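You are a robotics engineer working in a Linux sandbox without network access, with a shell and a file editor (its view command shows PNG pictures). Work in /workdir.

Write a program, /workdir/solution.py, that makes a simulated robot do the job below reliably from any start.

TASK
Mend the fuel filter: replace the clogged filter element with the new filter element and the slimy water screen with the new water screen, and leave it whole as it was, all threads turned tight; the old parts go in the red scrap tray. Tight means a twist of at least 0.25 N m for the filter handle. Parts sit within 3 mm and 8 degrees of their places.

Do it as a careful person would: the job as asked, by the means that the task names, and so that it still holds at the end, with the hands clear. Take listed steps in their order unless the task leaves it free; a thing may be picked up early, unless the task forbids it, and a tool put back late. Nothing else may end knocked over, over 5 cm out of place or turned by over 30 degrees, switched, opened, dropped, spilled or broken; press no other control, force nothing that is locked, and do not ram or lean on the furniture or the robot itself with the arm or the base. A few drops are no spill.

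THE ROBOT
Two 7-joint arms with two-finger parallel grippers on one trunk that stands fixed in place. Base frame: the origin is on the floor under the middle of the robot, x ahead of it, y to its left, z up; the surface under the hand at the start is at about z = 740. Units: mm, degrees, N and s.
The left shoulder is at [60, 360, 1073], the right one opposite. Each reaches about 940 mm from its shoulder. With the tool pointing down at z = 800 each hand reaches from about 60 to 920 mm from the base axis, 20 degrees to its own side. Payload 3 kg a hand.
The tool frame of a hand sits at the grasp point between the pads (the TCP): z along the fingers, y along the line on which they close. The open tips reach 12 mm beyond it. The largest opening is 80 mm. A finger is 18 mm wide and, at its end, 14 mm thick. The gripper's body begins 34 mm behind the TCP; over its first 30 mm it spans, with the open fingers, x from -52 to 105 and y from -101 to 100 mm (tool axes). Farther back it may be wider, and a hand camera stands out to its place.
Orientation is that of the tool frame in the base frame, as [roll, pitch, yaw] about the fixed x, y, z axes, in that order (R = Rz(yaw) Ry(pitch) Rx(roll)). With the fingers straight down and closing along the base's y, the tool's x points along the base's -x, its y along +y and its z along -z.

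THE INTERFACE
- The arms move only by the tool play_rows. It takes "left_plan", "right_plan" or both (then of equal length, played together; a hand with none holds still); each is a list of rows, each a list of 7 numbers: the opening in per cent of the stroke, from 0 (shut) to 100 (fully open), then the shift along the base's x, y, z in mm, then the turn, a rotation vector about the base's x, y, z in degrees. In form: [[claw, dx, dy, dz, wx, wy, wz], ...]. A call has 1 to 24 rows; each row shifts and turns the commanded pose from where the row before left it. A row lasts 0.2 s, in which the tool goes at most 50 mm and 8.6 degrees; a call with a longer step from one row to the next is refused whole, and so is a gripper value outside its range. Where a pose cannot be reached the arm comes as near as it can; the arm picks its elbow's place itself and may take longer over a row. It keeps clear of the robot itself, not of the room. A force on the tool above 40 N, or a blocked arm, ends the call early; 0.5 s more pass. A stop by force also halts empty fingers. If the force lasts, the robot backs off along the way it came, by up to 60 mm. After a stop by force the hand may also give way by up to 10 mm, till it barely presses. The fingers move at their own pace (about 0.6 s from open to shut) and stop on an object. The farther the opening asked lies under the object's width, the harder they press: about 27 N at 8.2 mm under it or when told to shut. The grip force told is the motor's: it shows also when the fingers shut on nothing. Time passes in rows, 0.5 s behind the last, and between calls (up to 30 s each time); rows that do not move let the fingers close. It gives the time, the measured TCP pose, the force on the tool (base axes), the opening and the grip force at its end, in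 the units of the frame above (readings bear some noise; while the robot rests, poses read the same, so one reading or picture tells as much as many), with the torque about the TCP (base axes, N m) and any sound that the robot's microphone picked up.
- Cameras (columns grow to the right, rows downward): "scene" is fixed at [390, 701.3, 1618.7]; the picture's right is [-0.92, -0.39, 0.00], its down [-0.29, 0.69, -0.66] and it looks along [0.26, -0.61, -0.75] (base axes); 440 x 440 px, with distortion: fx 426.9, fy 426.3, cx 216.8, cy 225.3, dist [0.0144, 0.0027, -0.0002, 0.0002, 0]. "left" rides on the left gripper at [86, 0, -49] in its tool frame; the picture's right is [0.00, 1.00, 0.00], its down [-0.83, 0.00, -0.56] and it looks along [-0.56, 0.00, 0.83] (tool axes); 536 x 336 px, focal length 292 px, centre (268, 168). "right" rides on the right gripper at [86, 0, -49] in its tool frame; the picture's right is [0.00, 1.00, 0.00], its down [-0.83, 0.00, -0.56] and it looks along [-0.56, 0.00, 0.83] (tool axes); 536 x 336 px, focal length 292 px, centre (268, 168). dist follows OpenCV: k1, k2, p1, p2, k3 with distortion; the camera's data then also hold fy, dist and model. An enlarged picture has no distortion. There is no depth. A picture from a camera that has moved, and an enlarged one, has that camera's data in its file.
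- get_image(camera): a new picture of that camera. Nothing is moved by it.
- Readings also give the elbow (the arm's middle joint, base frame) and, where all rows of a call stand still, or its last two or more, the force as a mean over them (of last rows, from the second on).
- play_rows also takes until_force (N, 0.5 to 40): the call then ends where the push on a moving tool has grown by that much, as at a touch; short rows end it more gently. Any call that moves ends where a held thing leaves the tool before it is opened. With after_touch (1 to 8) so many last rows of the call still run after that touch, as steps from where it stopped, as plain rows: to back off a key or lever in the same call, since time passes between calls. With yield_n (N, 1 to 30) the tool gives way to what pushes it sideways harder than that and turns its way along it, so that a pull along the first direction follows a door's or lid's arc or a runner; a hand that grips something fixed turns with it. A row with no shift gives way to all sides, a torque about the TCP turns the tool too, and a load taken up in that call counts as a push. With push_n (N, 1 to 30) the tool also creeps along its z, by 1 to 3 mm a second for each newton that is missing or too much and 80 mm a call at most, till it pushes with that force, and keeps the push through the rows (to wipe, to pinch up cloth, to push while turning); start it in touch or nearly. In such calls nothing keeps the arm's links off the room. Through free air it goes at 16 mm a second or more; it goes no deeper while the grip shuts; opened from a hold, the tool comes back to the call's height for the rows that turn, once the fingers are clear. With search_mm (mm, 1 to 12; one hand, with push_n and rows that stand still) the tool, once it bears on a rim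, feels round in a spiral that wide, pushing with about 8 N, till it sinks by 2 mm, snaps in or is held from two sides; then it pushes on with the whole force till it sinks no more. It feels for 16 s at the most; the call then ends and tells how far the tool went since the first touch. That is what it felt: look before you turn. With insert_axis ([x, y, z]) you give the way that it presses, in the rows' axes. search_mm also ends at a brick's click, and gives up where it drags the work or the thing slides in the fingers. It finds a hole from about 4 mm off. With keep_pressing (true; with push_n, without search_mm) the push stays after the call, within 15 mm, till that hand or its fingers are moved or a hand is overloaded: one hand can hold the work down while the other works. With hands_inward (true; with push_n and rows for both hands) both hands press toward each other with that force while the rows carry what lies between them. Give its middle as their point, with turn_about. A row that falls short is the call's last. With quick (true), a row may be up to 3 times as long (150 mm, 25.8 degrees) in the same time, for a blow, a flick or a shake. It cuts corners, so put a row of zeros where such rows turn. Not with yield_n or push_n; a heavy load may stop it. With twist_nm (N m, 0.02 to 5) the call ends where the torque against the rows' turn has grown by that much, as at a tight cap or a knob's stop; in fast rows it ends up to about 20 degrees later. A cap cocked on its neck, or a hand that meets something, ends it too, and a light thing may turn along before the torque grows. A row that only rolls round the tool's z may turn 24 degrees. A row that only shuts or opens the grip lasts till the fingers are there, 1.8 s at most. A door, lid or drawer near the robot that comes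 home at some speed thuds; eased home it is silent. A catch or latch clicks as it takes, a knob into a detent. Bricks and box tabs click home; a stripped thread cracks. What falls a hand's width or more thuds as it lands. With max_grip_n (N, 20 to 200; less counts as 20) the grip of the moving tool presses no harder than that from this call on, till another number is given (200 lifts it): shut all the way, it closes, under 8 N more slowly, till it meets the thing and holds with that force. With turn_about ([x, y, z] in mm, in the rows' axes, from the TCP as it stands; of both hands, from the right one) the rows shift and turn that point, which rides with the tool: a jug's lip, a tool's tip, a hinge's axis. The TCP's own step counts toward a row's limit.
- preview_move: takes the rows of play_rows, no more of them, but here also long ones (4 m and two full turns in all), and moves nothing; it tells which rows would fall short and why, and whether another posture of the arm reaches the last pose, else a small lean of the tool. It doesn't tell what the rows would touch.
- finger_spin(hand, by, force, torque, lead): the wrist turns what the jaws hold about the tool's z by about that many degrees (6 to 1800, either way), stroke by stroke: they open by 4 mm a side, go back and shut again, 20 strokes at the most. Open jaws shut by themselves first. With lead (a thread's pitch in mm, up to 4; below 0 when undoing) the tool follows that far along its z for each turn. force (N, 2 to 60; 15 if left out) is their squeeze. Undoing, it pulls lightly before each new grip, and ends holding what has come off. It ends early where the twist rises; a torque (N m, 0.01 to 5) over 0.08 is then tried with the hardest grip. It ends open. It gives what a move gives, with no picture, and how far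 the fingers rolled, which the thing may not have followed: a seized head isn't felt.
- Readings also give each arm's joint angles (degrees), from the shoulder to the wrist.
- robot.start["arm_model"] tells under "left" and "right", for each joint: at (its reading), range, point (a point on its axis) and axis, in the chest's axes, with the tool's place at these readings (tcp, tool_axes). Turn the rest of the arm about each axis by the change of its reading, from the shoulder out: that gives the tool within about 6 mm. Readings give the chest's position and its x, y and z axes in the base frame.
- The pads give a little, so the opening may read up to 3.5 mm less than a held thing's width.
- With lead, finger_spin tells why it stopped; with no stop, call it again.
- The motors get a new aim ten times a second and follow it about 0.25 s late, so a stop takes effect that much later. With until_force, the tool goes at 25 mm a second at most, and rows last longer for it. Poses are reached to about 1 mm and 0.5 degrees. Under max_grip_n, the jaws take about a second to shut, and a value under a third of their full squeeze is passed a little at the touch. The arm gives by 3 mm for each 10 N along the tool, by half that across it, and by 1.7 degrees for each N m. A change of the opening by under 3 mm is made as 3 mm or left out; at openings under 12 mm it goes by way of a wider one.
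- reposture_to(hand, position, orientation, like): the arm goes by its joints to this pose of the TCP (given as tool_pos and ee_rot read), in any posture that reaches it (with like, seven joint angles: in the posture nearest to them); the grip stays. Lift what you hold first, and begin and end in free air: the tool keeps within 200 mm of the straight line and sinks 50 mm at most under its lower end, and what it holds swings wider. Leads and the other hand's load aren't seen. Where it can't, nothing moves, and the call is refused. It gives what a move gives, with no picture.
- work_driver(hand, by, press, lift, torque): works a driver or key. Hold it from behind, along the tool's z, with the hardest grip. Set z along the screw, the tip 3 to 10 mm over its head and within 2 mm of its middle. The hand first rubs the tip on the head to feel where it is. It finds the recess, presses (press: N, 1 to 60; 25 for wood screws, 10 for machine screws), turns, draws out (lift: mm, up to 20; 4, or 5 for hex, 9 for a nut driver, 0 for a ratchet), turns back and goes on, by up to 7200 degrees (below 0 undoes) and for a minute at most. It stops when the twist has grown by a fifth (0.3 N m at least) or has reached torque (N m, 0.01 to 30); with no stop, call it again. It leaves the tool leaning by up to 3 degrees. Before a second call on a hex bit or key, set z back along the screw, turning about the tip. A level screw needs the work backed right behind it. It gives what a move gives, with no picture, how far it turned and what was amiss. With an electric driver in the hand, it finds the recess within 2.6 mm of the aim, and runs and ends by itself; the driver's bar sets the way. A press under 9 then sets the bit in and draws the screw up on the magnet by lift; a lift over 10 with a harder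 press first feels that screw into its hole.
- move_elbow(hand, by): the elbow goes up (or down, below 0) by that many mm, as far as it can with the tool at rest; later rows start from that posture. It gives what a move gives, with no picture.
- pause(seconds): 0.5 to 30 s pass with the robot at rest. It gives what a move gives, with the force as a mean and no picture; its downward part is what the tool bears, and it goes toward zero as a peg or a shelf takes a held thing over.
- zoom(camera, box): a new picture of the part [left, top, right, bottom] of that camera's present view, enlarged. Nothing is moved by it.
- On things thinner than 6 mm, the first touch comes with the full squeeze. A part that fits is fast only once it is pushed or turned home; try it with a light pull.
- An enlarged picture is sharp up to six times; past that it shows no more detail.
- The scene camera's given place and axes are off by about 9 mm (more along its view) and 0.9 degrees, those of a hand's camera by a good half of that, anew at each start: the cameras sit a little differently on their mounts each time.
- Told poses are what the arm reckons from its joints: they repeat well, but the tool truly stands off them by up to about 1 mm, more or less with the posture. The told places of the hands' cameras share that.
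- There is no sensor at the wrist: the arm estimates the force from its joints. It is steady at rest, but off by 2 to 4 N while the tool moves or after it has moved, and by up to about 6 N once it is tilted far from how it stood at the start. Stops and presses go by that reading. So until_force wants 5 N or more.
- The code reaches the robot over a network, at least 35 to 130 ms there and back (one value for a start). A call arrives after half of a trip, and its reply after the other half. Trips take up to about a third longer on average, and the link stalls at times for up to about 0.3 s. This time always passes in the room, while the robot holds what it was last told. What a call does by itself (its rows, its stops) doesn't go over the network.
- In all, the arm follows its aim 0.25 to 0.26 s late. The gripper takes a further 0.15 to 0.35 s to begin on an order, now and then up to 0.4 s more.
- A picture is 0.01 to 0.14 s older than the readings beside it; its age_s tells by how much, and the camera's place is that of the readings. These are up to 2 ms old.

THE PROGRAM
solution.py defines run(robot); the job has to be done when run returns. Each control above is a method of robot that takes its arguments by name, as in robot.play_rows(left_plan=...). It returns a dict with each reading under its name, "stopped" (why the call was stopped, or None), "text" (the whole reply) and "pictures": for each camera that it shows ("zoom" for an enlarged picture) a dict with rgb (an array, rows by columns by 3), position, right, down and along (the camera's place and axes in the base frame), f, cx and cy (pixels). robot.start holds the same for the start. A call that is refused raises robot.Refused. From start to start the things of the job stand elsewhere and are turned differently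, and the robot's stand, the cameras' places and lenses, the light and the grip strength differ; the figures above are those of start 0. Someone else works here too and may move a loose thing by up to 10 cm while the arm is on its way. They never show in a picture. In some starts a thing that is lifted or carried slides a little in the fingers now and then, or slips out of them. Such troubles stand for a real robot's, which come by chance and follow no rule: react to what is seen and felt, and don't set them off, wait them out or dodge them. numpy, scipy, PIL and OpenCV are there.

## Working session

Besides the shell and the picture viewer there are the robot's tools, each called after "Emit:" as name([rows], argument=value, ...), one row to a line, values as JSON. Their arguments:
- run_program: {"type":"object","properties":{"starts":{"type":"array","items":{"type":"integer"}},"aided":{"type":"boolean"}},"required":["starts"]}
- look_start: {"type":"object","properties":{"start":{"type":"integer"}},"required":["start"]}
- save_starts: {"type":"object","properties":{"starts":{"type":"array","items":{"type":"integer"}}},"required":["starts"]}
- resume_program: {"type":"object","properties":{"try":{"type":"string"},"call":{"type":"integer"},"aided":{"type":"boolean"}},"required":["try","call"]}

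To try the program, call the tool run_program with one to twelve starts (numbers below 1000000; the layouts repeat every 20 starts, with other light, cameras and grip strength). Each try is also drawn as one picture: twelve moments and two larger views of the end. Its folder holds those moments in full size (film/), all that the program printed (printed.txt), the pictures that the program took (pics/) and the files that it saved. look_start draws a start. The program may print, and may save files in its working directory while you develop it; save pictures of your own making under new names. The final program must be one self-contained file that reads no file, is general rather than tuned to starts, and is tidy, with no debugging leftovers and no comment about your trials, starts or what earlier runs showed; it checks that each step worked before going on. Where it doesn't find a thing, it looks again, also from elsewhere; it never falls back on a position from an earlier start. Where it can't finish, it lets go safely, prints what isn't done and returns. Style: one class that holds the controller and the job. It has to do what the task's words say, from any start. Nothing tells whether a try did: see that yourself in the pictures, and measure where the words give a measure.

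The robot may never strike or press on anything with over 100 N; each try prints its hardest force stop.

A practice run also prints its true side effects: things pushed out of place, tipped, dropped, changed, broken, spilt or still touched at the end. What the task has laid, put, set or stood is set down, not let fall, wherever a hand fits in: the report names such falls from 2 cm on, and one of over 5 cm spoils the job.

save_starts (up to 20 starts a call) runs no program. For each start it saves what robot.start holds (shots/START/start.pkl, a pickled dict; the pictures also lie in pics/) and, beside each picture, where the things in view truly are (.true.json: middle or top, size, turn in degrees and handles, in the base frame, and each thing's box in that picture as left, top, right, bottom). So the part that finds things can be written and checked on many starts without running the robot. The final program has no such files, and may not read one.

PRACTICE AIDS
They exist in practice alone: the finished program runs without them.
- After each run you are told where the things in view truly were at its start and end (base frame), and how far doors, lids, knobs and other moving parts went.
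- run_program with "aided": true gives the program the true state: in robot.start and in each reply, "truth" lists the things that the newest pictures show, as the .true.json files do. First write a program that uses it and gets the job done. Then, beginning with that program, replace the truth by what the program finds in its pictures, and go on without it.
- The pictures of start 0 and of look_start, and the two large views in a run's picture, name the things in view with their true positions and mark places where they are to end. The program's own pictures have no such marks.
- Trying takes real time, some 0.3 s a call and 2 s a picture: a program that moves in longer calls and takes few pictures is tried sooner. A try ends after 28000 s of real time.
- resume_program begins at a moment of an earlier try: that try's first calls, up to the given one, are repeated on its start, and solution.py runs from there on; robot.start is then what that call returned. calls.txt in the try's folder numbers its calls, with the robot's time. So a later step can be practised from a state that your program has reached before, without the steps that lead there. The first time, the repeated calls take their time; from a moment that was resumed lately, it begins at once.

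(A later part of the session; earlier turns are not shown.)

Emit:
run_program(starts=[2,3,8,9], aided=true)

```text
start 2: the program ran to its end; ended at 141 s after 108 calls; force stops 0; side effects: none; picture: runs/013_start2/film.png
truly, at the start (base frame, mm): new water screen middle [548.0, -161.0, 752.0], turned 7.0 degrees; new filter element middle [752.0, -28.0, 768.0], turned -169.0 degrees; spring plate middle [640.0, 10.0, 871.0], turned -90.0 degrees; filter cover middle [640.0, 10.0, 841.0], turned -90.0 degrees; filter handle middle [640.0, 10.0, 915.0], turned -90.0 degrees; clogged filter element middle [640.0, 10.0, 834.0], turned -90.0 degrees; slimy water screen middle [640.0, 10.0, 794.0], turned -90.0 degrees; red scrap tray top [657.0, 198.0, 744.0], turned -100.0 degrees; scrap tray middle [657.0, 198.0, 757.0], turned -100.0 degrees
truly, at the end (base frame, mm): new water screen middle [548.0, -161.0, 752.0], turned 7.0 degrees; new filter element middle [752.0, -28.0, 768.0], turned -169.0 degrees; spring plate middle [640.0, 10.0, 871.0], turned -90.0 degrees; filter cover middle [640.0, 10.0, 841.0], turned -90.0 degrees; filter handle middle [640.0, 10.0, 918.0], turned 8.0 degrees; clogged filter element middle [640.0, 10.0, 834.0], turned -90.0 degrees; slimy water screen middle [640.0, 10.0, 794.0], turned -90.0 degrees; red scrap tray top [657.0, 198.0, 744.0], turned -100.0 degrees; scrap tray middle [657.0, 198.0, 757.0], turned -100.0 degrees; leaflet middle [883.0, 284.0, 873.0], turned -86.0 degrees

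right_ft_force: [-0.1, 1.2, -0.7]
right_torque: [-0.11, -0.13, -0.2]
right_gripper_width: 80.0
right_grasp_force: 0.0
right_joint angles: [4.5, -34.2, 0.1, 139.7, 0.1, 74.5, 4.6]
right_elbow: [-49.0, -368.2, 1381.1]
left joints allow
pause p=639.3 9.3 926.8 F=0.4 -0.2 -2.5 T=-0.23 -0.08 0.07 w=21.5 g=28.9 q7=84.8  
spin p=639.3 9.3 926.8 F=0.3 -0.4 -1.2 T=0.04 -0.02 0.16 w=21.5 g=29.0 q7=82.3  
    filter handle [640.0, 10.0, 918.0] 53.0 0 
spin p=639.3 9.3 926.8 F=-1.8 1.4 -0.3 T=-0.08 -0.4 0.18 w=21.5 g=28.8 q7=79.5  
    filter handle [640.0, 10.0, 918.0] 50.0 0 
spin p=639.2 9.3 926.8 F=1 1 0.6 T=-0.31 -0.13 0.2 w=21.5 g=28.6 q7=76.5  
    filter handle [640.0, 10.0, 918.0] 47.0 0 
spin p=639.2 9.4 926.8 F=1.5 -0.1 0.6 T=-0.04 0.14 -0.01 w=21.5 g=29.2 q7=73.5  
    filter handle [640.0, 10.0, 918.0] 44.0 0 
spin p=639.2 9.4 926.7 F=1.7 0 0.4 T=-0.18 -0.02 0.16 w=21.5 g=29.4 q7=71.1  
    filter handle [640.0, 10.0, 918.0] 41.0 0 
spin p=639.1 9.4 926.7 F=0.1 0.4 -1.7 T=-0.04 -0.25 0.15 w=21.5 g=29.2 q7=68.1  
    filter handle [640.0, 10.0, 918.0] 38.0 0 
spin p=639.1 9.5 926.7 F=0 -0.3 -1.3 T=0 -0.27 0.04 w=21.5 g=29.3 q7=65.3  
    filter handle [640.0, 10.0, 918.0] 35.0 0 
spin p=639.1 9.5 926.7 F=-0.8 0.1 -0.2 T=0 -0.16 0.14 w=21.5 g=28.8 q7=62.4  
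    filter handle [640.0, 10.0, 918.0] 32.0 0 
spin p=639.1 9.6 926.7 F=-0.4 0.6 -1.3 T=-0.25 -0.15 0.13 w=21.5 g=28.0 q7=59.5  
    filter handle [640.0, 10.0, 918.0] 29.0 0 
spin p=639.1 9.6 926.7 F=0.2 -0.9 -0.2 T=-0.02 -0.2 0.03 w=21.5 g=28.8 q7=57.0  
    filter handle [640.0, 10.0, 918.0] 26.0 0 
spin p=639 9.6 926.7 F=0.6 -0.5 -0.6 T=0.04 -0.07 0.11 w=21.5 g=29.0 q7=54.2  
    filter handle [640.0, 10.0, 918.0] 23.0 0 
spin p=639.3 9.9 926.7 F=-1.1 1.2 -0.2 T=0.15 0 0.19 w=21.5 g=28.8 q7=51.2  
    filter handle [640.0, 10.0, 918.0] 20.0 0 
spin p=639.3 9.9 926.6 F=-3.2 2.2 1.9 T=-0.13 -0.37 -0.03 w=21.5 g=29.1 q7=48.3  
    filter handle [640.0, 10.0, 918.0] 17.0 0 
spin p=639.3 10 926.6 F=-2.6 2.9 1.6 T=-0.1 -0.29 -0.02 w=21.5 g=29.5 q7=45.6  
    filter handle [640.0, 10.0, 918.0] 14.0 0 
spin p=639.3 10 926.6 F=-1.1 2.5 1.3 T=-0.03 0.03 -0.01 w=21.5 g=29.5 q7=42.6  
    filter handle [640.0, 10.0, 918.0] 11.0 0 
spin p=639.3 10.1 926.6 F=-3 3.8 0.1 T=-0.14 -0.19 -0.04 w=21.5 g=28.8 q7=39.8  
    filter handle [640.0, 10.0, 918.0] 8.0 0 
grip p=639.7 9.4 926.8 F=-0.3 1 -0.6 T=-0.16 -0.32 -0.12 w=79.8 g=0.1 q7=39.8  
go p=640.2 10 1000.4 F=0.8 1.3 -1.5 T=-0.22 -0.08 0.08 w=79.8 g=0.0 q7=39.5

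start 3: the program ran to its end; ended at 200 s after 133 calls; force stops 0; side effects: none; picture: runs/013_start3/film.png
truly, at the start (base frame, mm): new water screen middle [681.0, 193.0, 752.0], turned 93.0 degrees; new filter element middle [519.0, 27.0, 768.0], turned -53.0 degrees; spring plate middle [640.0, 60.0, 871.0], turned -90.0 degrees; filter cover middle [640.0, 60.0, 841.0], turned -90.0 degrees; filter handle middle [640.0, 60.0, 915.0], turned -90.0 degrees; clogged filter element middle [640.0, 60.0, 834.0], turned -90.0 degrees; slimy water screen middle [640.0, 60.0, 794.0], turned -90.0 degrees; red scrap tray top [513.0, 292.0, 744.0], turned -77.0 degrees; scrap tray middle [513.0, 292.0, 757.0], turned -77.0 degrees; leaflet middle [919.0, 301.0, 873.0], turned -86.0 degrees
truly, at the end (base frame, mm): new water screen middle [681.0, 193.0, 752.0], turned 93.0 degrees; new filter element middle [519.0, 27.0, 768.0], turned -53.0 degrees; spring plate middle [640.0, 60.0, 871.0], turned -90.0 degrees; filter cover middle [640.0, 60.0, 841.0], turned -90.0 degrees; filter handle middle [640.0, 60.0, 915.0], turned -128.0 degrees; clogged filter element middle [640.0, 60.0, 834.0], turned -90.0 degrees; slimy water screen middle [640.0, 60.0, 794.0], turned -90.0 degrees; red scrap tray top [513.0, 292.0, 744.0], turned -77.0 degrees; scrap tray middle [513.0, 292.0, 757.0], turned -77.0 degrees; leaflet middle [919.0, 301.0, 873.0], turned -86.0 degrees
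, -2.2]
right_torque: [0.21, -0.03, 0.07]
right_gripper_width: 80.2
right_grasp_force: 0.0
right_joint angles: [16.2, -34.4, -9.5, 139.6, -5.5, 74.6, 9.8]
right_elbow: [-43.1, -403.9, 1380.0]
left joints allow 
pause p=639.3 59.4 921.5 F=-2.2 -0.4 0.9 T=-0.12 0.14 0.07 w=21.7 g=34.2 q7=84.7  
spin p=639.5 59.8 921.6 F=0.5 0.2 -0.5 T=-0.12 0.1 0.26 w=21.7 g=34.0 q7=82.1  
    filter handle [640.0, 60.0, 915.0] -104.0 0 
spin p=639.7 60.3 921.5 F=-0.6 1.5 0 T=-0.25 -0.1 0.16 w=21.7 g=34.4 q7=79.0  
    filter handle [640.0, 60.0, 915.0] -104.0 0 
spin p=639.5 60 921.5 F=-0.3 1.2 -0.2 T=-0.17 0.09 0.27 w=21.7 g=34.3 q7=76.5  
    filter handle [640.0, 60.0, 915.0] -104.0 0 
spin p=639.7 60.3 921.5 F=-0.2 2.6 0.3 T=-0.25 0.02 0.49 w=21.7 g=33.9 q7=73.9  
    filter handle [640.0, 60.0, 915.0] -104.0 0 
spin p=639.7 60.3 921.5 F=-0.4 2.2 1.7 T=-0.04 0.25 0.61 w=21.7 g=34.1 q7=71.3  
    filter handle [640.0, 60.0, 915.0] -107.0 0 
spin p=639.8 60.4 921.5 F=-1.1 1.3 0.2 T=-0.2 0.08 0.76 w=21.7 g=34.0 q7=68.6  
    filter handle [640.0, 60.0, 915.0] -109.0 0 
spin p=639.8 60.4 921.5 F=-0.6 1.4 -0.1 T=-0.26 0.03 0.88 w=22.0 g=33.8 q7=66.0  
    filter handle [640.0, 60.0, 915.0] -111.0 0 
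spin p=639.8 60.4 921.5 F=-0.3 1.4 0 T=-0.4 0 0.91 w=22.0 g=33.8 q7=63.3  
    filter handle [640.0, 60.0, 915.0] -114.0 0 
spin p=639.9 60.5 921.5 F=-0.9 0.9 0.5 T=-0.36 -0.01 0.98 w=22.0 g=34.5 q7=60.8  
    filter handle [640.0, 60.0, 915.0] -116.0 0 
spin p=639.9 60.5 921.5 F=2.1 -1.1 0.8 T=-0.14 0.02 1.24 w=22.0 g=33.9 q7=58.4  
    filter handle [640.0, 60.0, 915.0] -118.0 0 
spin p=640 60.5 921.5 F=2 -1.7 0.8 T=0.07 0 1.35 w=22.0 g=33.7 q7=55.8  
    filter handle [640.0, 60.0, 915.0] -121.0 0 
spin p=640 60.6 921.3 F=3.2 -1.6 1 T=-0.28 0.09 1.26 w=23.2 g=34.1 q7=52.9  
    filter handle [640.0, 60.0, 915.0] -122.0 0 
spin p=639.9 60.5 921.2 F=2.6 -1.5 0.8 T=-0.22 0.09 1.41 w=23.9 g=33.8 q7=50.4  
    filter handle [640.0, 60.0, 915.0] -123.0 0 
spin p=640 60.6 921.2 F=2 -1.9 0.9 T=0.08 -0.01 1.58 w=25.1 g=34.3 q7=47.6  
    filter handle [640.0, 60.0, 915.0] -124.0 0 
spin p=639.9 60.5 921.1 F=1.9 0.6 0.9 T=0.15 -0.02 1.6 w=25.8 g=34.0 q7=44.9  
    filter handle [640.0, 60.0, 915.0] -126.0 0 
spin p=639.7 60.2 921 F=0.5 -0.1 0.5 T=0.2 0.02 1.77 w=27.0 g=34.0 q7=42.2  
    filter handle [640.0, 60.0, 915.0] -127.0 0 
grip p=639.3 59.3 921 F=0.4 0.7 -1.2 T=-0.01 0.08 0.02 w=80.2 g=0.2 q7=39.4  
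go p=640.1 60.3 999.5 F=-0.7 0.2 -0.4 T=-0.06 0.03 0.06 w=80.2 g=0.0 q7=38.9

start 8: the program ran to its end; ended at 149 s after 108 calls; force stops 0; side effects: none; picture: runs/013_start8/film.png
truly, at the start (base frame, mm): new water screen middle [417.0, -204.0, 752.0], turned 70.0 degrees; new filter element middle [770.0, 21.0, 768.0], turned -27.0 degrees; spring plate middle [640.0, 10.0, 871.0], turned -90.0 degrees; filter cover middle [640.0, 10.0, 841.0], turned -90.0 degrees; filter handle middle [640.0, 10.0, 915.0], turned -90.0 degrees; clogged filter element middle [640.0, 10.0, 834.0], turned -90.0 degrees; slimy water screen middle [640.0, 10.0, 794.0], turned -90.0 degrees; red scrap tray top [576.0, 296.0, 744.0], turned -101.0 degrees; scrap tray middle [576.0, 296.0, 757.0], turned -101.0 degrees
truly, at the end (base frame, mm): new water screen middle [417.0, -204.0, 752.0], turned 70.0 degrees; new filter element middle [770.0, 21.0, 768.0], turned -27.0 degrees; spring plate middle [640.0, 10.0, 871.0], turned -90.0 degrees; filter cover middle [640.0, 10.0, 841.0], turned -90.0 degrees; filter handle middle [640.0, 10.0, 917.0], turned -71.0 degrees; clogged filter element middle [640.0, 10.0, 834.0], turned -90.0 degrees; slimy water screen middle [640.0, 10.0, 794.0], turned -90.0 degrees; red scrap tray top [576.0, 296.0, 744.0], turned -101.0 degrees; scrap tray middle [576.0, 296.0, 757.0], turned -101.0 degrees
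0.5, 0.5, 0.5]
right_torque: [0.02, 0.09, -0.03]
right_gripper_width: 80.0
right_grasp_force: 0.0
right_joint angles: [6.1, -34.1, -1.2, 139.7, -0.7, 74.4, 5.3]
right_elbow: [-48.1, -372.9, 1381.0]
left joints allow a 
pause p=639.8 10.2 920.2 F=-0.2 1 -0.7 T=-0.11 0 -0.02 w=21.8 g=22.8 q7=9.1  
spin p=639.8 10.2 920.2 F=0.8 1.9 -0.1 T=-0.07 0.14 -0.06 w=21.8 g=22.9 q7=6.4  
    filter handle [640.0, 10.0, 917.0] -26.0 0 
spin p=639.8 10.2 920.2 F=0.8 1 0.1 T=-0.08 0.12 -0.11 w=21.8 g=23.4 q7=3.8  
    filter handle [640.0, 10.0, 917.0] -29.0 0 
spin p=639.8 10.2 920.2 F=1.1 0.5 -0.6 T=-0.07 0.24 -0.09 w=21.8 g=22.8 q7=1.1  
    filter handle [640.0, 10.0, 917.0] -31.0 0 
spin p=639.8 10.2 920.1 F=1 1 -1.1 T=-0.05 0.11 -0.11 w=21.8 g=23.1 q7=-1.8  
    filter handle [640.0, 10.0, 917.0] -35.0 0 
spin p=639.8 10.2 920.1 F=0.6 1.3 -0.5 T=-0.08 0.12 -0.11 w=21.8 g=23.1 q7=-4.6  
    filter handle [640.0, 10.0, 917.0] -38.0 0 
spin p=639.8 10.3 920.1 F=-0.3 -0.5 0 T=0 0.05 -0.05 w=21.8 g=22.6 q7=-7.6  
    filter handle [640.0, 10.0, 917.0] -41.0 0 
spin p=639.8 10.3 920.1 F=-0.4 0 -1.6 T=-0.04 0 -0.09 w=21.8 g=23.1 q7=-10.2  
    filter handle [640.0, 10.0, 917.0] -44.0 0 
spin p=639.8 10.3 920.1 F=2.9 1.7 -0.6 T=-0.09 0.25 -0.13 w=21.8 g=23.0 q7=-13.1  
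    filter handle [640.0, 10.0, 917.0] -47.0 0 
spin p=639.8 10.3 920.1 F=1.4 1.6 -0.9 T=-0.1 0.22 -0.01 w=21.8 g=22.9 q7=-16.0  
    filter handle [640.0, 10.0, 917.0] -50.0 0 
spin p=639.8 10.3 920.1 F=-0.3 0 -0.2 T=0 0.08 -0.06 w=21.8 g=23.2 q7=-18.8  
    filter handle [640.0, 10.0, 917.0] -53.0 0 
spin p=639.8 10.3 920.1 F=0.9 0.5 -0.2 T=-0.04 0.21 -0.04 w=21.8 g=22.9 q7=-21.4  
    filter handle [640.0, 10.0, 917.0] -56.0 0 
spin p=639.8 10.3 920 F=3.1 0.8 -1.2 T=0.04 0.31 0.03 w=21.8 g=23.2 q7=-24.2  
    filter handle [640.0, 10.0, 917.0] -59.0 0 
spin p=639.8 10.3 920 F=0.5 0.3 -0.7 T=0.04 0.11 -0.06 w=21.8 g=22.8 q7=-26.9  
    filter handle [640.0, 10.0, 917.0] -62.0 0 
spin p=639.8 10.3 920 F=0.2 -0.4 0.4 T=0.1 0.12 -0.05 w=21.8 g=22.7 q7=-29.8  
    filter handle [640.0, 10.0, 917.0] -65.0 0 
spin p=639.8 10.3 920 F=1.7 0.3 -0.1 T=0 0.19 -0.07 w=21.8 g=22.8 q7=-32.5  
    filter handle [640.0, 10.0, 917.0] -68.0 0 
spin p=639.8 10.3 920 F=1.7 1.6 0.3 T=-0.08 0.26 -0.02 w=21.8 g=23.2 q7=-35.4  
    filter handle [640.0, 10.0, 917.0] -71.0 0 
grip p=639.9 10.3 920 F=1.7 1.6 0.1 T=-0.05 0.24 -0.04 w=80.0 g=0.0 q7=-35.4  
go p=640.2 9.8 1000.3 F=0.1 0.5 -2.4 T=-0.09 0.06 0.01 w=80.0 g=0.1 q7=-36.8

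start 9: the program ran to its end; ended at 175 s after 108 calls; force stops 0; side effects: none; picture: runs/013_start9/film.png
truly, at the start (base frame, mm): new water screen middle [666.0, -3.0, 752.0], turned 110.0 degrees; new filter element middle [854.0, -196.0, 768.0], turned 60.0 degrees; spring plate middle [740.0, -90.0, 871.0], turned -90.0 degrees; filter cover middle [740.0, -90.0, 841.0], turned -90.0 degrees; filter handle middle [740.0, -90.0, 915.0], turned -90.0 degrees; clogged filter element middle [740.0, -90.0, 834.0], turned -90.0 degrees; slimy water screen middle [740.0, -90.0, 794.0], turned -90.0 degrees; red scrap tray top [742.0, 189.0, 744.0], turned -63.0 degrees; scrap tray middle [742.0, 189.0, 757.0], turned -63.0 degrees
truly, at the end (base frame, mm): new water screen middle [666.0, -3.0, 752.0], turned 110.0 degrees; new filter element middle [854.0, -196.0, 768.0], turned 60.0 degrees; spring plate middle [740.0, -90.0, 871.0], turned -90.0 degrees; filter cover middle [740.0, -90.0, 841.0], turned -90.0 degrees; filter handle middle [740.0, -90.0, 915.0], turned -112.0 degrees; clogged filter element middle [740.0, -90.0, 834.0], turned -90.0 degrees; slimy water screen middle [740.0, -90.0, 794.0], turned -90.0 degrees; red scrap tray top [742.0, 189.0, 744.0], turned -63.0 degrees; scrap tray middle [742.0, 189.0, 757.0], turned -63.0 degrees
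.2  
    filter handle [740.0, -90.0, 916.0] -86.0 0 
grip p=739.7 -90.5 919.2 F=0.3 0.6 -0.4 T=0.04 0.06 0.06 w=79.9 g=0.0 q7=106.8  
spin p=739.6 -90 919.1 F=-0.4 -0.5 -1.5 T=0.15 -0.09 0.08 w=79.9 g=0.1 q7=-61.0  
grip p=739.8 -90.2 919.1 F=-0.6 1.8 -0.8 T=0.08 -0.5 0.03 w=21.6 g=34.6 q7=-60.8  
spin p=739.8 -89.3 918.6 F=4.2 2.8 0.5 T=-0.15 0.22 -0.04 w=21.6 g=34.2 q7=107.7  
    filter handle [740.0, -90.0, 916.0] 94.0 0 
grip p=739.7 -90.5 917.7 F=1.1 2.2 -1.6 T=-0.22 0.05 -0.1 w=79.9 g=0.1 q7=107.3  
spin p=739.2 -90.7 917.7 F=-1.1 -0.8 1.5 T=0.18 -0.18 0.03 w=79.9 g=0.0 q7=-60.6  
grip p=739.9 -90.9 917.8 F=2.6 -0.6 1.9 T=0.04 0.28 0.06 w=21.6 g=34.1 q7=-60.5  
spin p=739.8 -88.9 917 F=2 3.6 1.4 T=-0.21 0.06 0.14 w=21.6 g=34.4 q7=107.4  
    filter handle [740.0, -90.0, 915.0] -86.0 0 
grip p=739.8 -90 917.1 F=-0.1 0.6 -0.6 T=-0.07 -0.07 0.11 w=79.6 g=0.1 q7=107.1  
spin p=740.1 -90.7 916.2 F=0.8 0.1 0.4 T=0.08 0.08 0.05 w=79.6 g=0.1 q7=-61.1  
grip p=739.8 -90.9 916.5 F=4 2.5 -0.8 T=-0.12 0.15 0.01 w=21.6 g=34.1 q7=-60.5  
spin p=739.7 -89.9 916.6 F=2.6 -0.3 0.7 T=-0.01 -0.16 -0.14 w=21.6 g=33.8 q7=-18.5 stopped in row 4 (right hand): the torque grew by the amount asked; the commanded pose is  
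    filter handle [740.0, -90.0, 915.0] -110.0 0 
t: 168.3
left_tool_pos: [430.2, 329.6, 1150.2]
left_ee_rot: [180.0, 0.0, -180.0]
left_ft_force: [0.6, 1.1, 1.4]
left_torque: [-0.06, 0.03, -0.11]
left_gripper_width: 79.9
left_grasp_force: 0.2
left_joint angles: [7.0, -34.1, -1.9, 139.7, -1.1, 74.4, 5.7]
left_elbow: [-48.2, 376.0, 1381.1]
right_tool_pos: [739.7, -89.9, 916.6]
right_ee_rot: [180.0, 0.2, -135.0]
right_ft_force: [2.6, -0.3, 0.7]
right_torque: [-0.01, -0.16, -0.14]
right_gripper_width: 21.6
right_grasp_force: 33.8
right_joint angles: [12.5, 42.5, 12.2, 79.5, -9.5, 58.8, -18.5]
right_elbow: [322.8, -284.1, 1250.9]
right joints allo
pause p=739.7 -90 916.6 F=2.4 0.3 1 T=0.08 0.2 -0.02 w=21.6 g=33.1 q7=-18.7  
spin p=739.5 -90.1 916.6 F=1.4 0.1 -0.8 T=0.01 0.15 0.41 w=21.6 g=33.6 q7=-16.4  
    filter handle [740.0, -90.0, 915.0] -110.0 0 
spin p=739.6 -90.1 916.6 F=0.4 0.9 0 T=-0.1 0.05 0.63 w=22.0 g=33.6 q7=-14.2  
    filter handle [740.0, -90.0, 915.0] -110.0 0 
spin p=739.6 -90 916.6 F=1.1 -0.7 0.4 T=-0.03 0.27 0.77 w=22.0 g=34.3 q7=-12.0  
    filter handle [740.0, -90.0, 915.0] -112.0 0 
grip p=739.6 -90.4 916.7 F=3.1 -0.4 1 T=0.05 0.32 0.05 w=79.9 g=0.1 q7=-10.4  
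go p=739.4 -91 999.6 F=1.1 0.3 -1.1 T=0.04 0.16 0.03 w=79.9 g=0.1 q7=-11.1
```

```bash
cd /workdir && head -c 2500 runs/013_start2/printed.txt; echo; for s in 2 8; do echo == $s; grep -v '^left\|^right\|^t:' runs/013_start$s/printed.txt | grep -v '^grip' | cut -c1-170 | sed -n 3,48p; done
```

```text
go p=429.9 -330.2 1150.1 F=0.4 0 -1.9 T=0.24 -0.07 0 w=80.0 g=0.0 q7=4.6  
{'stopped': None, 'text': 'left hand would fall short: row 2, 3, 4 (row 2: the arm is stretched; short by 453.0 mm and 0.0 degrees; another posture of the arm reaches the last pose)', 'truth': [{'name': 'new water screen', 'centre': [548.0, -161.0, 752.0], 'size': [54.0, 54.0, 24.0], 'yaw': 7.0, 'tilt': 0, 'foot_top_z': [740.0, 764.0]}, {'name': 'new filter element', 'centre': [752.0, -28.0, 768.0], 'size': [56.0, 56.0, 56.0], 'yaw': -169.0, 'tilt': 0, 'foot_top_z': [740.0, 796.0]}, {'name': 'spring plate', 'centre': [640.0, 10.0, 871.0], 'size': [40.0, 40.0, 18.0], 'yaw': -90.0, 'tilt': 0, 'foot_top_z': [862.0, 880.0]}, {'name': 'filter cover', 'centre': [640.0, 10.0, 841.0], 'size': [71.0, 71.0, 119.0], 'yaw': -90.0, 'tilt': 0, 'foot_top_z': [782.0, 901.0]}, {'name': 'filter handle', 'centre': [640.0, 10.0, 915.0], 'size': [60.0, 22.0, 28.0], 'yaw': -90.0, 'tilt': 0, 'foot_top_z': [901.0, 929.0]}, {'name': 'clogged filter element', 'centre': [640.0, 10.0, 834.0], 'size': [56.0, 56.0, 56.0], 'yaw': -90.0, 'tilt': 0, 'foot_top_z': [806.0, 862.0]}, {'name': 'slimy water screen', 'centre': [640.0, 10.0, 794.0], 'size': [54.0, 54.0, 24.0], 'yaw': -90.0, 'tilt': 0, 'foot_top_z': [782.0, 806.0]}, {'name': 'red scrap tray', 'top': [657.0, 198.0, 744.0], 'size': [190.0, 130.0], 'yaw': -100.0}, {'name': 'scrap tray', 'centre': [657.0, 198.0, 757.0], 'size': [200.0, 140.0, 35.0], 'yaw': -100.0, 'tilt': 0, 'foot_top_z':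 [740.0, 775.0]}], 'pictures': {}}
{'stopped': None, 'text': 'every row is in reach', 'every row is in reach': '', 'truth': [{'name': 'new water screen', 'centre': [548.0, -161.0, 752.0], 'size': [54.0, 54.0, 24.0], 'yaw': 7.0, 'tilt': 0, 'foot_top_z': [740.0, 764.0]}, {'name': 'new filter element', 'centre': [752.0, -28.0, 768.0], 'size': [56.0, 56.0, 56.0], 'yaw': -169.0, 'tilt': 0, 'foot_top_z': [740.0, 796.0]}, {'name': 'spring plate', 'centre': [640.0, 10.0, 871.0], 'size': [40.0, 40.0, 18.0], 'yaw': -90.0, 'tilt': 0, 'foot_top_z': [862.0, 880.0]}, {'name': 'filter cover', 'centre': [640.0, 10.0, 841.0], 'size': [71.0, 71.0, 119.0], 'yaw': -90.0, 'tilt': 0, 'foot_top_z': [782.0, 901.0]}, {'name': 'filter handle', 'centre': [640.0, 10.0, 915.0], 'size': [60.0, 22.0, 28.0], 'yaw': -90.0, 'tilt': 0, 'foot_top_z': [901.0, 929.0]}, {'name': 'clogged filter element', 'centre': [640.0, 10.0, 834.0], 'size': [56.0, 56.0, 56.0], 'yaw': -90.0, 'tilt': 0, 'foot_top_z': [806.0, 862.0]
== 2
{'stopped': None, 'text': 'every row is in reach', 'every row is in reach': '', 'truth': [{'name': 'new water screen', 'centre': [548.0, -161.0, 752.0], 'size': [54.0, 54
go p=639.7 9.6 999.8 F=0.3 1.4 0.1 T=-0.27 -0.22 0.09 w=80.0 g=0.1 q7=35.0  
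spin p=640.4 9.6 999.8 F=-2.3 0.4 -0.6 T=0.01 -0.34 0.17 w=80.0 g=0.1 q7=-51.3  
go p=639.5 9.6 919.8 F=1 0.1 -0.1 T=-0.08 -0.04 0.05 w=80.0 g=0.1 q7=-49.2  
spin p=640.3 10 919.6 F=-1.5 1.9 -0.1 T=-0.22 -0.33 0.15 w=21.8 g=28.8 q7=118.4  
spin p=640.1 9.7 919.8 F=0.5 1.4 -1.2 T=-0.08 0.13 0.14 w=80.0 g=0.1 q7=-50.0  
spin p=640 10.2 920.7 F=0.7 -0.3 0.2 T=0.05 0.13 -0.08 w=21.8 g=29.0 q7=117.9  
spin p=640.2 9.7 921.2 F=-0.5 1.9 -1.4 T=-0.44 -0.08 0.03 w=79.5 g=0.0 q7=-50.4  
spin p=640.1 10.1 921.5 F=1.3 -0.7 -2.5 T=0.23 0 0.03 w=21.8 g=28.9 q7=117.9  
spin p=640.3 9.6 921.6 F=0.8 0.5 -0.4 T=-0.23 -0.24 0.03 w=80.0 g=0.0 q7=-49.7  
spin p=640.1 10.2 922.1 F=0.8 -1.1 -0.2 T=-0.03 -0.06 0.04 w=21.8 g=29.2 q7=118.5  
spin p=639.9 9.3 922.3 F=0.9 -0.9 0.6 T=-0.07 0.03 0.06 w=80.0 g=0.1 q7=-49.9  
spin p=640.1 10.3 922.8 F=3.7 -0.8 0.3 T=-0.01 -0.13 0.24 w=21.8 g=29.3 q7=118.3  
spin p=639.7 9.5 923.7 F=-0.6 -0.7 -1.2 T=-0.01 -0.2 0.17 w=80.0 g=0.0 q7=-50.4  
spin p=640.1 10.2 924.2 F=4.5 1.2 0.1 T=-0.17 0.02 0.28 w=21.8 g=28.6 q7=118.3  
spin p=639.9 9.7 923.9 F=0 0.5 -0.8 T=-0.13 -0.24 0.12 w=79.5 g=0.1 q7=-49.6  
spin p=640.3 10.2 924.6 F=-1.8 1.4 -1.7 T=-0.06 -0.26 -0.11 w=21.8 g=28.4 q7=118.4  
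pull p=640.3 10.2 924.6 F=-2.4 1.8 -1.4 T=-0.07 -0.21 -0.13 w=21.8 g=28.6 q7=118.4 stopped in row 3 (left hand): the force on the tool changed by as much as was asked; th
go p=640.3 10.2 924.6 F=0.6 2.7 -1.4 T=-0.09 -0.19 -0.15 w=21.8 g=29.4 q7=118.4  
spin p=639.4 9.5 923.9 F=1.5 0.2 -1.9 T=-0.14 -0.08 0.03 w=79.8 g=0.0 q7=-49.7  
spin p=640.1 10.4 924.5 F=3.1 2.5 -0.5 T=-0.27 -0.07 0 w=21.8 g=28.8 q7=118.4  
pull p=640.1 10.4 924.5 F=3.1 2.3 -0.5 T=-0.22 -0.04 -0.14 w=21.8 g=29.2 q7=118.5 stopped in row 3 (left hand): the force on the tool changed by as much as was asked; the
go p=640.1 10.4 924.5 F=0.8 4 -1.8 T=-0.24 -0.16 -0.07 w=21.8 g=28.3 q7=118.3  
spin p=639.5 8.6 925.6 F=-0.6 0.1 0.1 T=-0.08 -0.14 -0.01 w=80.0 g=0.0 q7=-50.3  
spin p=639.9 10.6 925.3 F=2.3 5.5 -1.1 T=-0.09 0.04 0.07 w=21.8 g=29.0 q7=118.1  
pull p=639.4 9 937.5 F=0.4 2.5 -4.8 T=-0.23 -0.25 -0.03 w=21.8 g=28.9 q7=117.9  
    filter handle [639.0, 8.0, 933.0] 92.0 0 
go p=639.4 9 959.6 F=0.9 -0.9 -4.1 T=0.13 -0.14 -0.06 w=21.8 g=29.3 q7=118.1  
    filter handle [639.0, 8.0, 956.0] 92.0 0 
go p=639.6 9.4 935.8 F=-1 1.9 0.2 T=-0.13 -0.24 0.01 w=21.8 g=28.8 q7=117.9  
touch p=640 10.4 930.9 F=-0.7 2.3 -1.2 T=-0.05 -0.26 0.04 w=21.8 g=28.8 q7=117.8 stopped in row 5 (left hand): the force on the tool changed by as much as was asked; the 
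    filter handle [640.0, 9.0, 926.0] 92.0 0 
spin p=639.4 8.6 930.1 F=0.3 1.3 -3.3 T=-0.16 -0.14 0.34 w=21.8 g=28.7 q7=-50.1  
    filter handle [639.0, 10.0, 926.0] -88.0 0 
spin p=639.4 10 930.6 F=-0.2 -0.1 -1.4 T=-0.13 -0.1 0.14 w=80.0 g=0.1 q7=118.4  
spin p=640.1 10.1 929.8 F=-0.9 3.6 1.7 T=0.03 -0.46 0.07 w=21.5 g=29.3 q7=-50.6  
    filter handle [640.0, 10.0, 920.0] 92.0 0 
spin p=639.7 8.5 929.5 F=0.3 2.7 -0.3 T=-0.37 -0.22 0.07 w=79.8 g=0.2 q7=118.0  
spin p=640.1 11 928.7 F=1.6 1.7 2.1 T=0.14 -0.2 0.09 w=21.5 g=29.0 q7=-50.3  
    filter handle [640.0, 10.0, 919.0] -88.0 0 
spin p=639.2 9.5 928.4 F=1 -0.3 2 T=-0.18 -0.07 -0.08 w=80.0 g=0.1 q7=117.9  
spin p=639.9 10.6 927.9 F=-2.4 4.7 2.2 T=-0.06 -0.41 0.05 w=21.5 g=29.3 q7=-50.4  
    filter handle [640.0, 10.0, 919.0] 92.0 0 
spin p=639.5 9.1 927 F=-2.3 0.6 -1.4 T=-0.12 -0.42 -0.05 w=79.8 g=0.2 q7=118.0  
spin p=639.3 9.3 926.8 F=0.3 -1 -2.6 T=-0.22 -0.08 0.09 w=21.5 g=29.1 q7=84.8 stopped in row 3 (left hand): the torque grew by the amount asked; the commanded pose is n 
    filter handle [640.0, 10.0, 918.0] 56.0 0 
== 8
{'stopped': None, 'text': 'every row is in reach', 'every row is in reach': '', 'truth': [{'name': 'new water screen', 'centre': [417.0, -204.0, 752.0], 'size': [54.0, 54
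go p=639.7 9.4 1000.4 F=1.3 1.4 -1.2 T=-0.08 0.1 0 w=80.0 g=0.1 q7=35.0  
spin p=639.8 9.7 1000.3 F=1.5 1.7 -1.3 T=-0.11 0.21 -0.05 w=80.0 g=0.1 q7=-51.4  
go p=640.1 9.3 919 F=1.1 1.3 -0.9 T=-0.02 0.22 -0.02 w=80.0 g=0.0 q7=-49.3  
spin p=640 11.3 919.7 F=-2.7 4.9 -0.6 T=-0.1 0.01 -0.1 w=21.8 g=23.2 q7=118.5  
spin p=640.1 9.4 919.5 F=1.6 0.5 -0.5 T=0 0.38 -0.01 w=80.0 g=0.0 q7=-49.8  
spin p=639.7 11.2 921.3 F=-2.7 4.5 1.9 T=0.09 0.22 -0.18 w=21.8 g=23.0 q7=118.2  
spin p=639.7 9.7 921.4 F=-0.5 0.3 -0.8 T=0.06 -0.06 -0.14 w=79.8 g=0.1 q7=-50.3  
spin p=639.8 10.9 922.1 F=-1.7 3.3 -0.2 T=0.18 0.25 0.02 w=21.8 g=23.1 q7=118.0  
spin p=640.2 9.8 922.5 F=0.4 0.8 -1.5 T=0.04 0.15 -0.03 w=80.0 g=0.1 q7=-50.1  
spin p=639.9 11 923.1 F=-1.9 5 -0.5 T=-0.06 0.06 -0.1 w=21.8 g=23.4 q7=117.9  
spin p=639.8 9.5 922.9 F=-0.8 1.2 0.4 T=-0.19 0.02 -0.08 w=80.0 g=0.0 q7=-50.6  
spin p=639.8 10.8 923.7 F=-2.7 4.5 0.5 T=-0.04 0.09 0.08 w=21.8 g=22.7 q7=118.0  
spin p=640 9.3 923.9 F=0.5 0.8 -0.9 T=-0.08 0.06 -0.02 w=80.0 g=0.1 q7=-50.1  
spin p=640 11.3 924.5 F=-2 2.8 -1.1 T=0.07 0.09 -0.08 w=21.8 g=23.2 q7=117.9  
spin p=639.7 8.9 925.1 F=0.2 0.8 -0.3 T=-0.04 0.03 -0.03 w=79.7 g=0.0 q7=-50.6  
spin p=640 10.6 925.9 F=-1.6 4.6 0 T=0 0.09 0 w=21.8 g=23.2 q7=117.8  
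pull p=640 10.6 925.9 F=-0.9 2.3 -1.5 T=0.04 0.13 -0.01 w=21.8 g=22.9 q7=117.8 stopped in row 3 (left hand): the force on the tool changed by as much as was asked; the c 
go p=640 10.6 925.9 F=-3.5 5.5 1.4 T=0.01 0.13 -0.01 w=21.8 g=23.1 q7=117.8  
spin p=639.9 9.1 925.1 F=1 -0.5 -0.6 T=0.04 0.25 0.04 w=80.0 g=0.0 q7=-50.5  
spin p=639.9 11.9 925.1 F=-4.1 8.3 1 T=-0.11 -0.01 -0.08 w=21.8 g=22.6 q7=117.8  
pull p=639.9 11.9 925.1 F=-0.3 1 -1.1 T=-0.06 0.07 0 w=21.8 g=22.8 q7=118.1 stopped in row 3 (left hand): the force on the tool changed by as much as was asked; the c 
go p=639.9 11.9 925.1 F=-2.1 5.7 -0.4 T=-0.09 0.04 -0.03 w=21.8 g=22.6 q7=118.1  
spin p=639.5 10 925.2 F=-0.7 1.2 -0.3 T=-0.05 -0.08 0.02 w=79.8 g=0.1 q7=-50.1  
spin p=639.9 10.2 925.3 F=0.7 0.3 -1.5 T=-0.05 0.04 0.14 w=21.8 g=23.0 q7=118.3  
pull p=639.6 10.2 937.9 F=-0.3 1.1 -1.8 T=-0.08 0.06 -0.15 w=21.8 g=22.8 q7=118.3  
    filter handle [640.0, 10.0, 934.0] 94.0 0 
go p=639.9 10.4 959.2 F=0.3 -0.1 -4.1 T=0.03 0.11 -0.06 w=21.8 g=22.8 q7=118.5  
    filter handle [640.0, 10.0, 955.0] 94.0 0 
go p=639.9 10.2 936 F=-0.3 0.4 -1.1 T=-0.05 -0.03 -0.08 w=21.8 g=22.9 q7=118.3  
touch p=640 10.5 925.5 F=1.3 1.8 0.5 T=-0.29 0.07 0 w=21.8 g=23.0 q7=118.2 stopped in row 8 (left hand): the force on the tool changed by as much as was asked; the c 
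    filter handle [640.0, 10.0, 921.0] 94.0 0 
spin p=639.8 10.1 924.6 F=0.6 0.5 0.5 T=0.04 0.07 0.06 w=21.8 g=22.9 q7=-49.5  
    filter handle [640.0, 10.0, 920.0] -85.0 0 
spin p=640 9.9 923.4 F=1.8 1.7 -0.2 T=-0.11 0.21 -0.02 w=80.0 g=0.0 q7=118.5  
spin p=639.8 10.3 923.6 F=0.1 1.2 3.2 T=0.01 0.11 -0.1 w=21.8 g=22.8 q7=-49.8  
    filter handle [640.0, 10.0, 919.0] 95.0 0 
spin p=640.3 10.4 923.3 F=0.5 0.7 -0.3 T=-0.01 0.1 -0.04 w=79.8 g=0.0 q7=118.1  
spin p=640 10.4 922.7 F=1.8 0.8 1.9 T=0.04 0.25 0.05 w=21.8 g=22.8 q7=-49.9  
    filter handle [640.0, 10.0, 919.0] -86.0 0 
spin p=639.7 9.9 922 F=0.1 -0.5 -0.9 T=0.1 0.08 -0.06 w=79.7 g=0.0 q7=118.4  
spin p=640 10.4 921.3 F=0.8 1.9 2.3 T=-0.23 0.17 0.11 w=21.8 g=23.1 q7=-49.9  
    filter handle [640.0, 10.0, 918.0] 94.0 0 
spin p=640.3 10.1 921.2 F=-0.1 1.1 -1.6 T=-0.11 0.11 -0.18 w=80.0 g=0.1 q7=118.0  
spin p=639.8 10.2 920.2 F=0.1 1.3 -0.5 T=-0.11 -0.02 -0.01 w=21.8 g=23.2 q7=9.1 stopped in row 9 (left hand): the torque grew by the amount asked; the commanded pose is n
    filter handle [640.0, 10.0, 917.0] -23.0 0 
```

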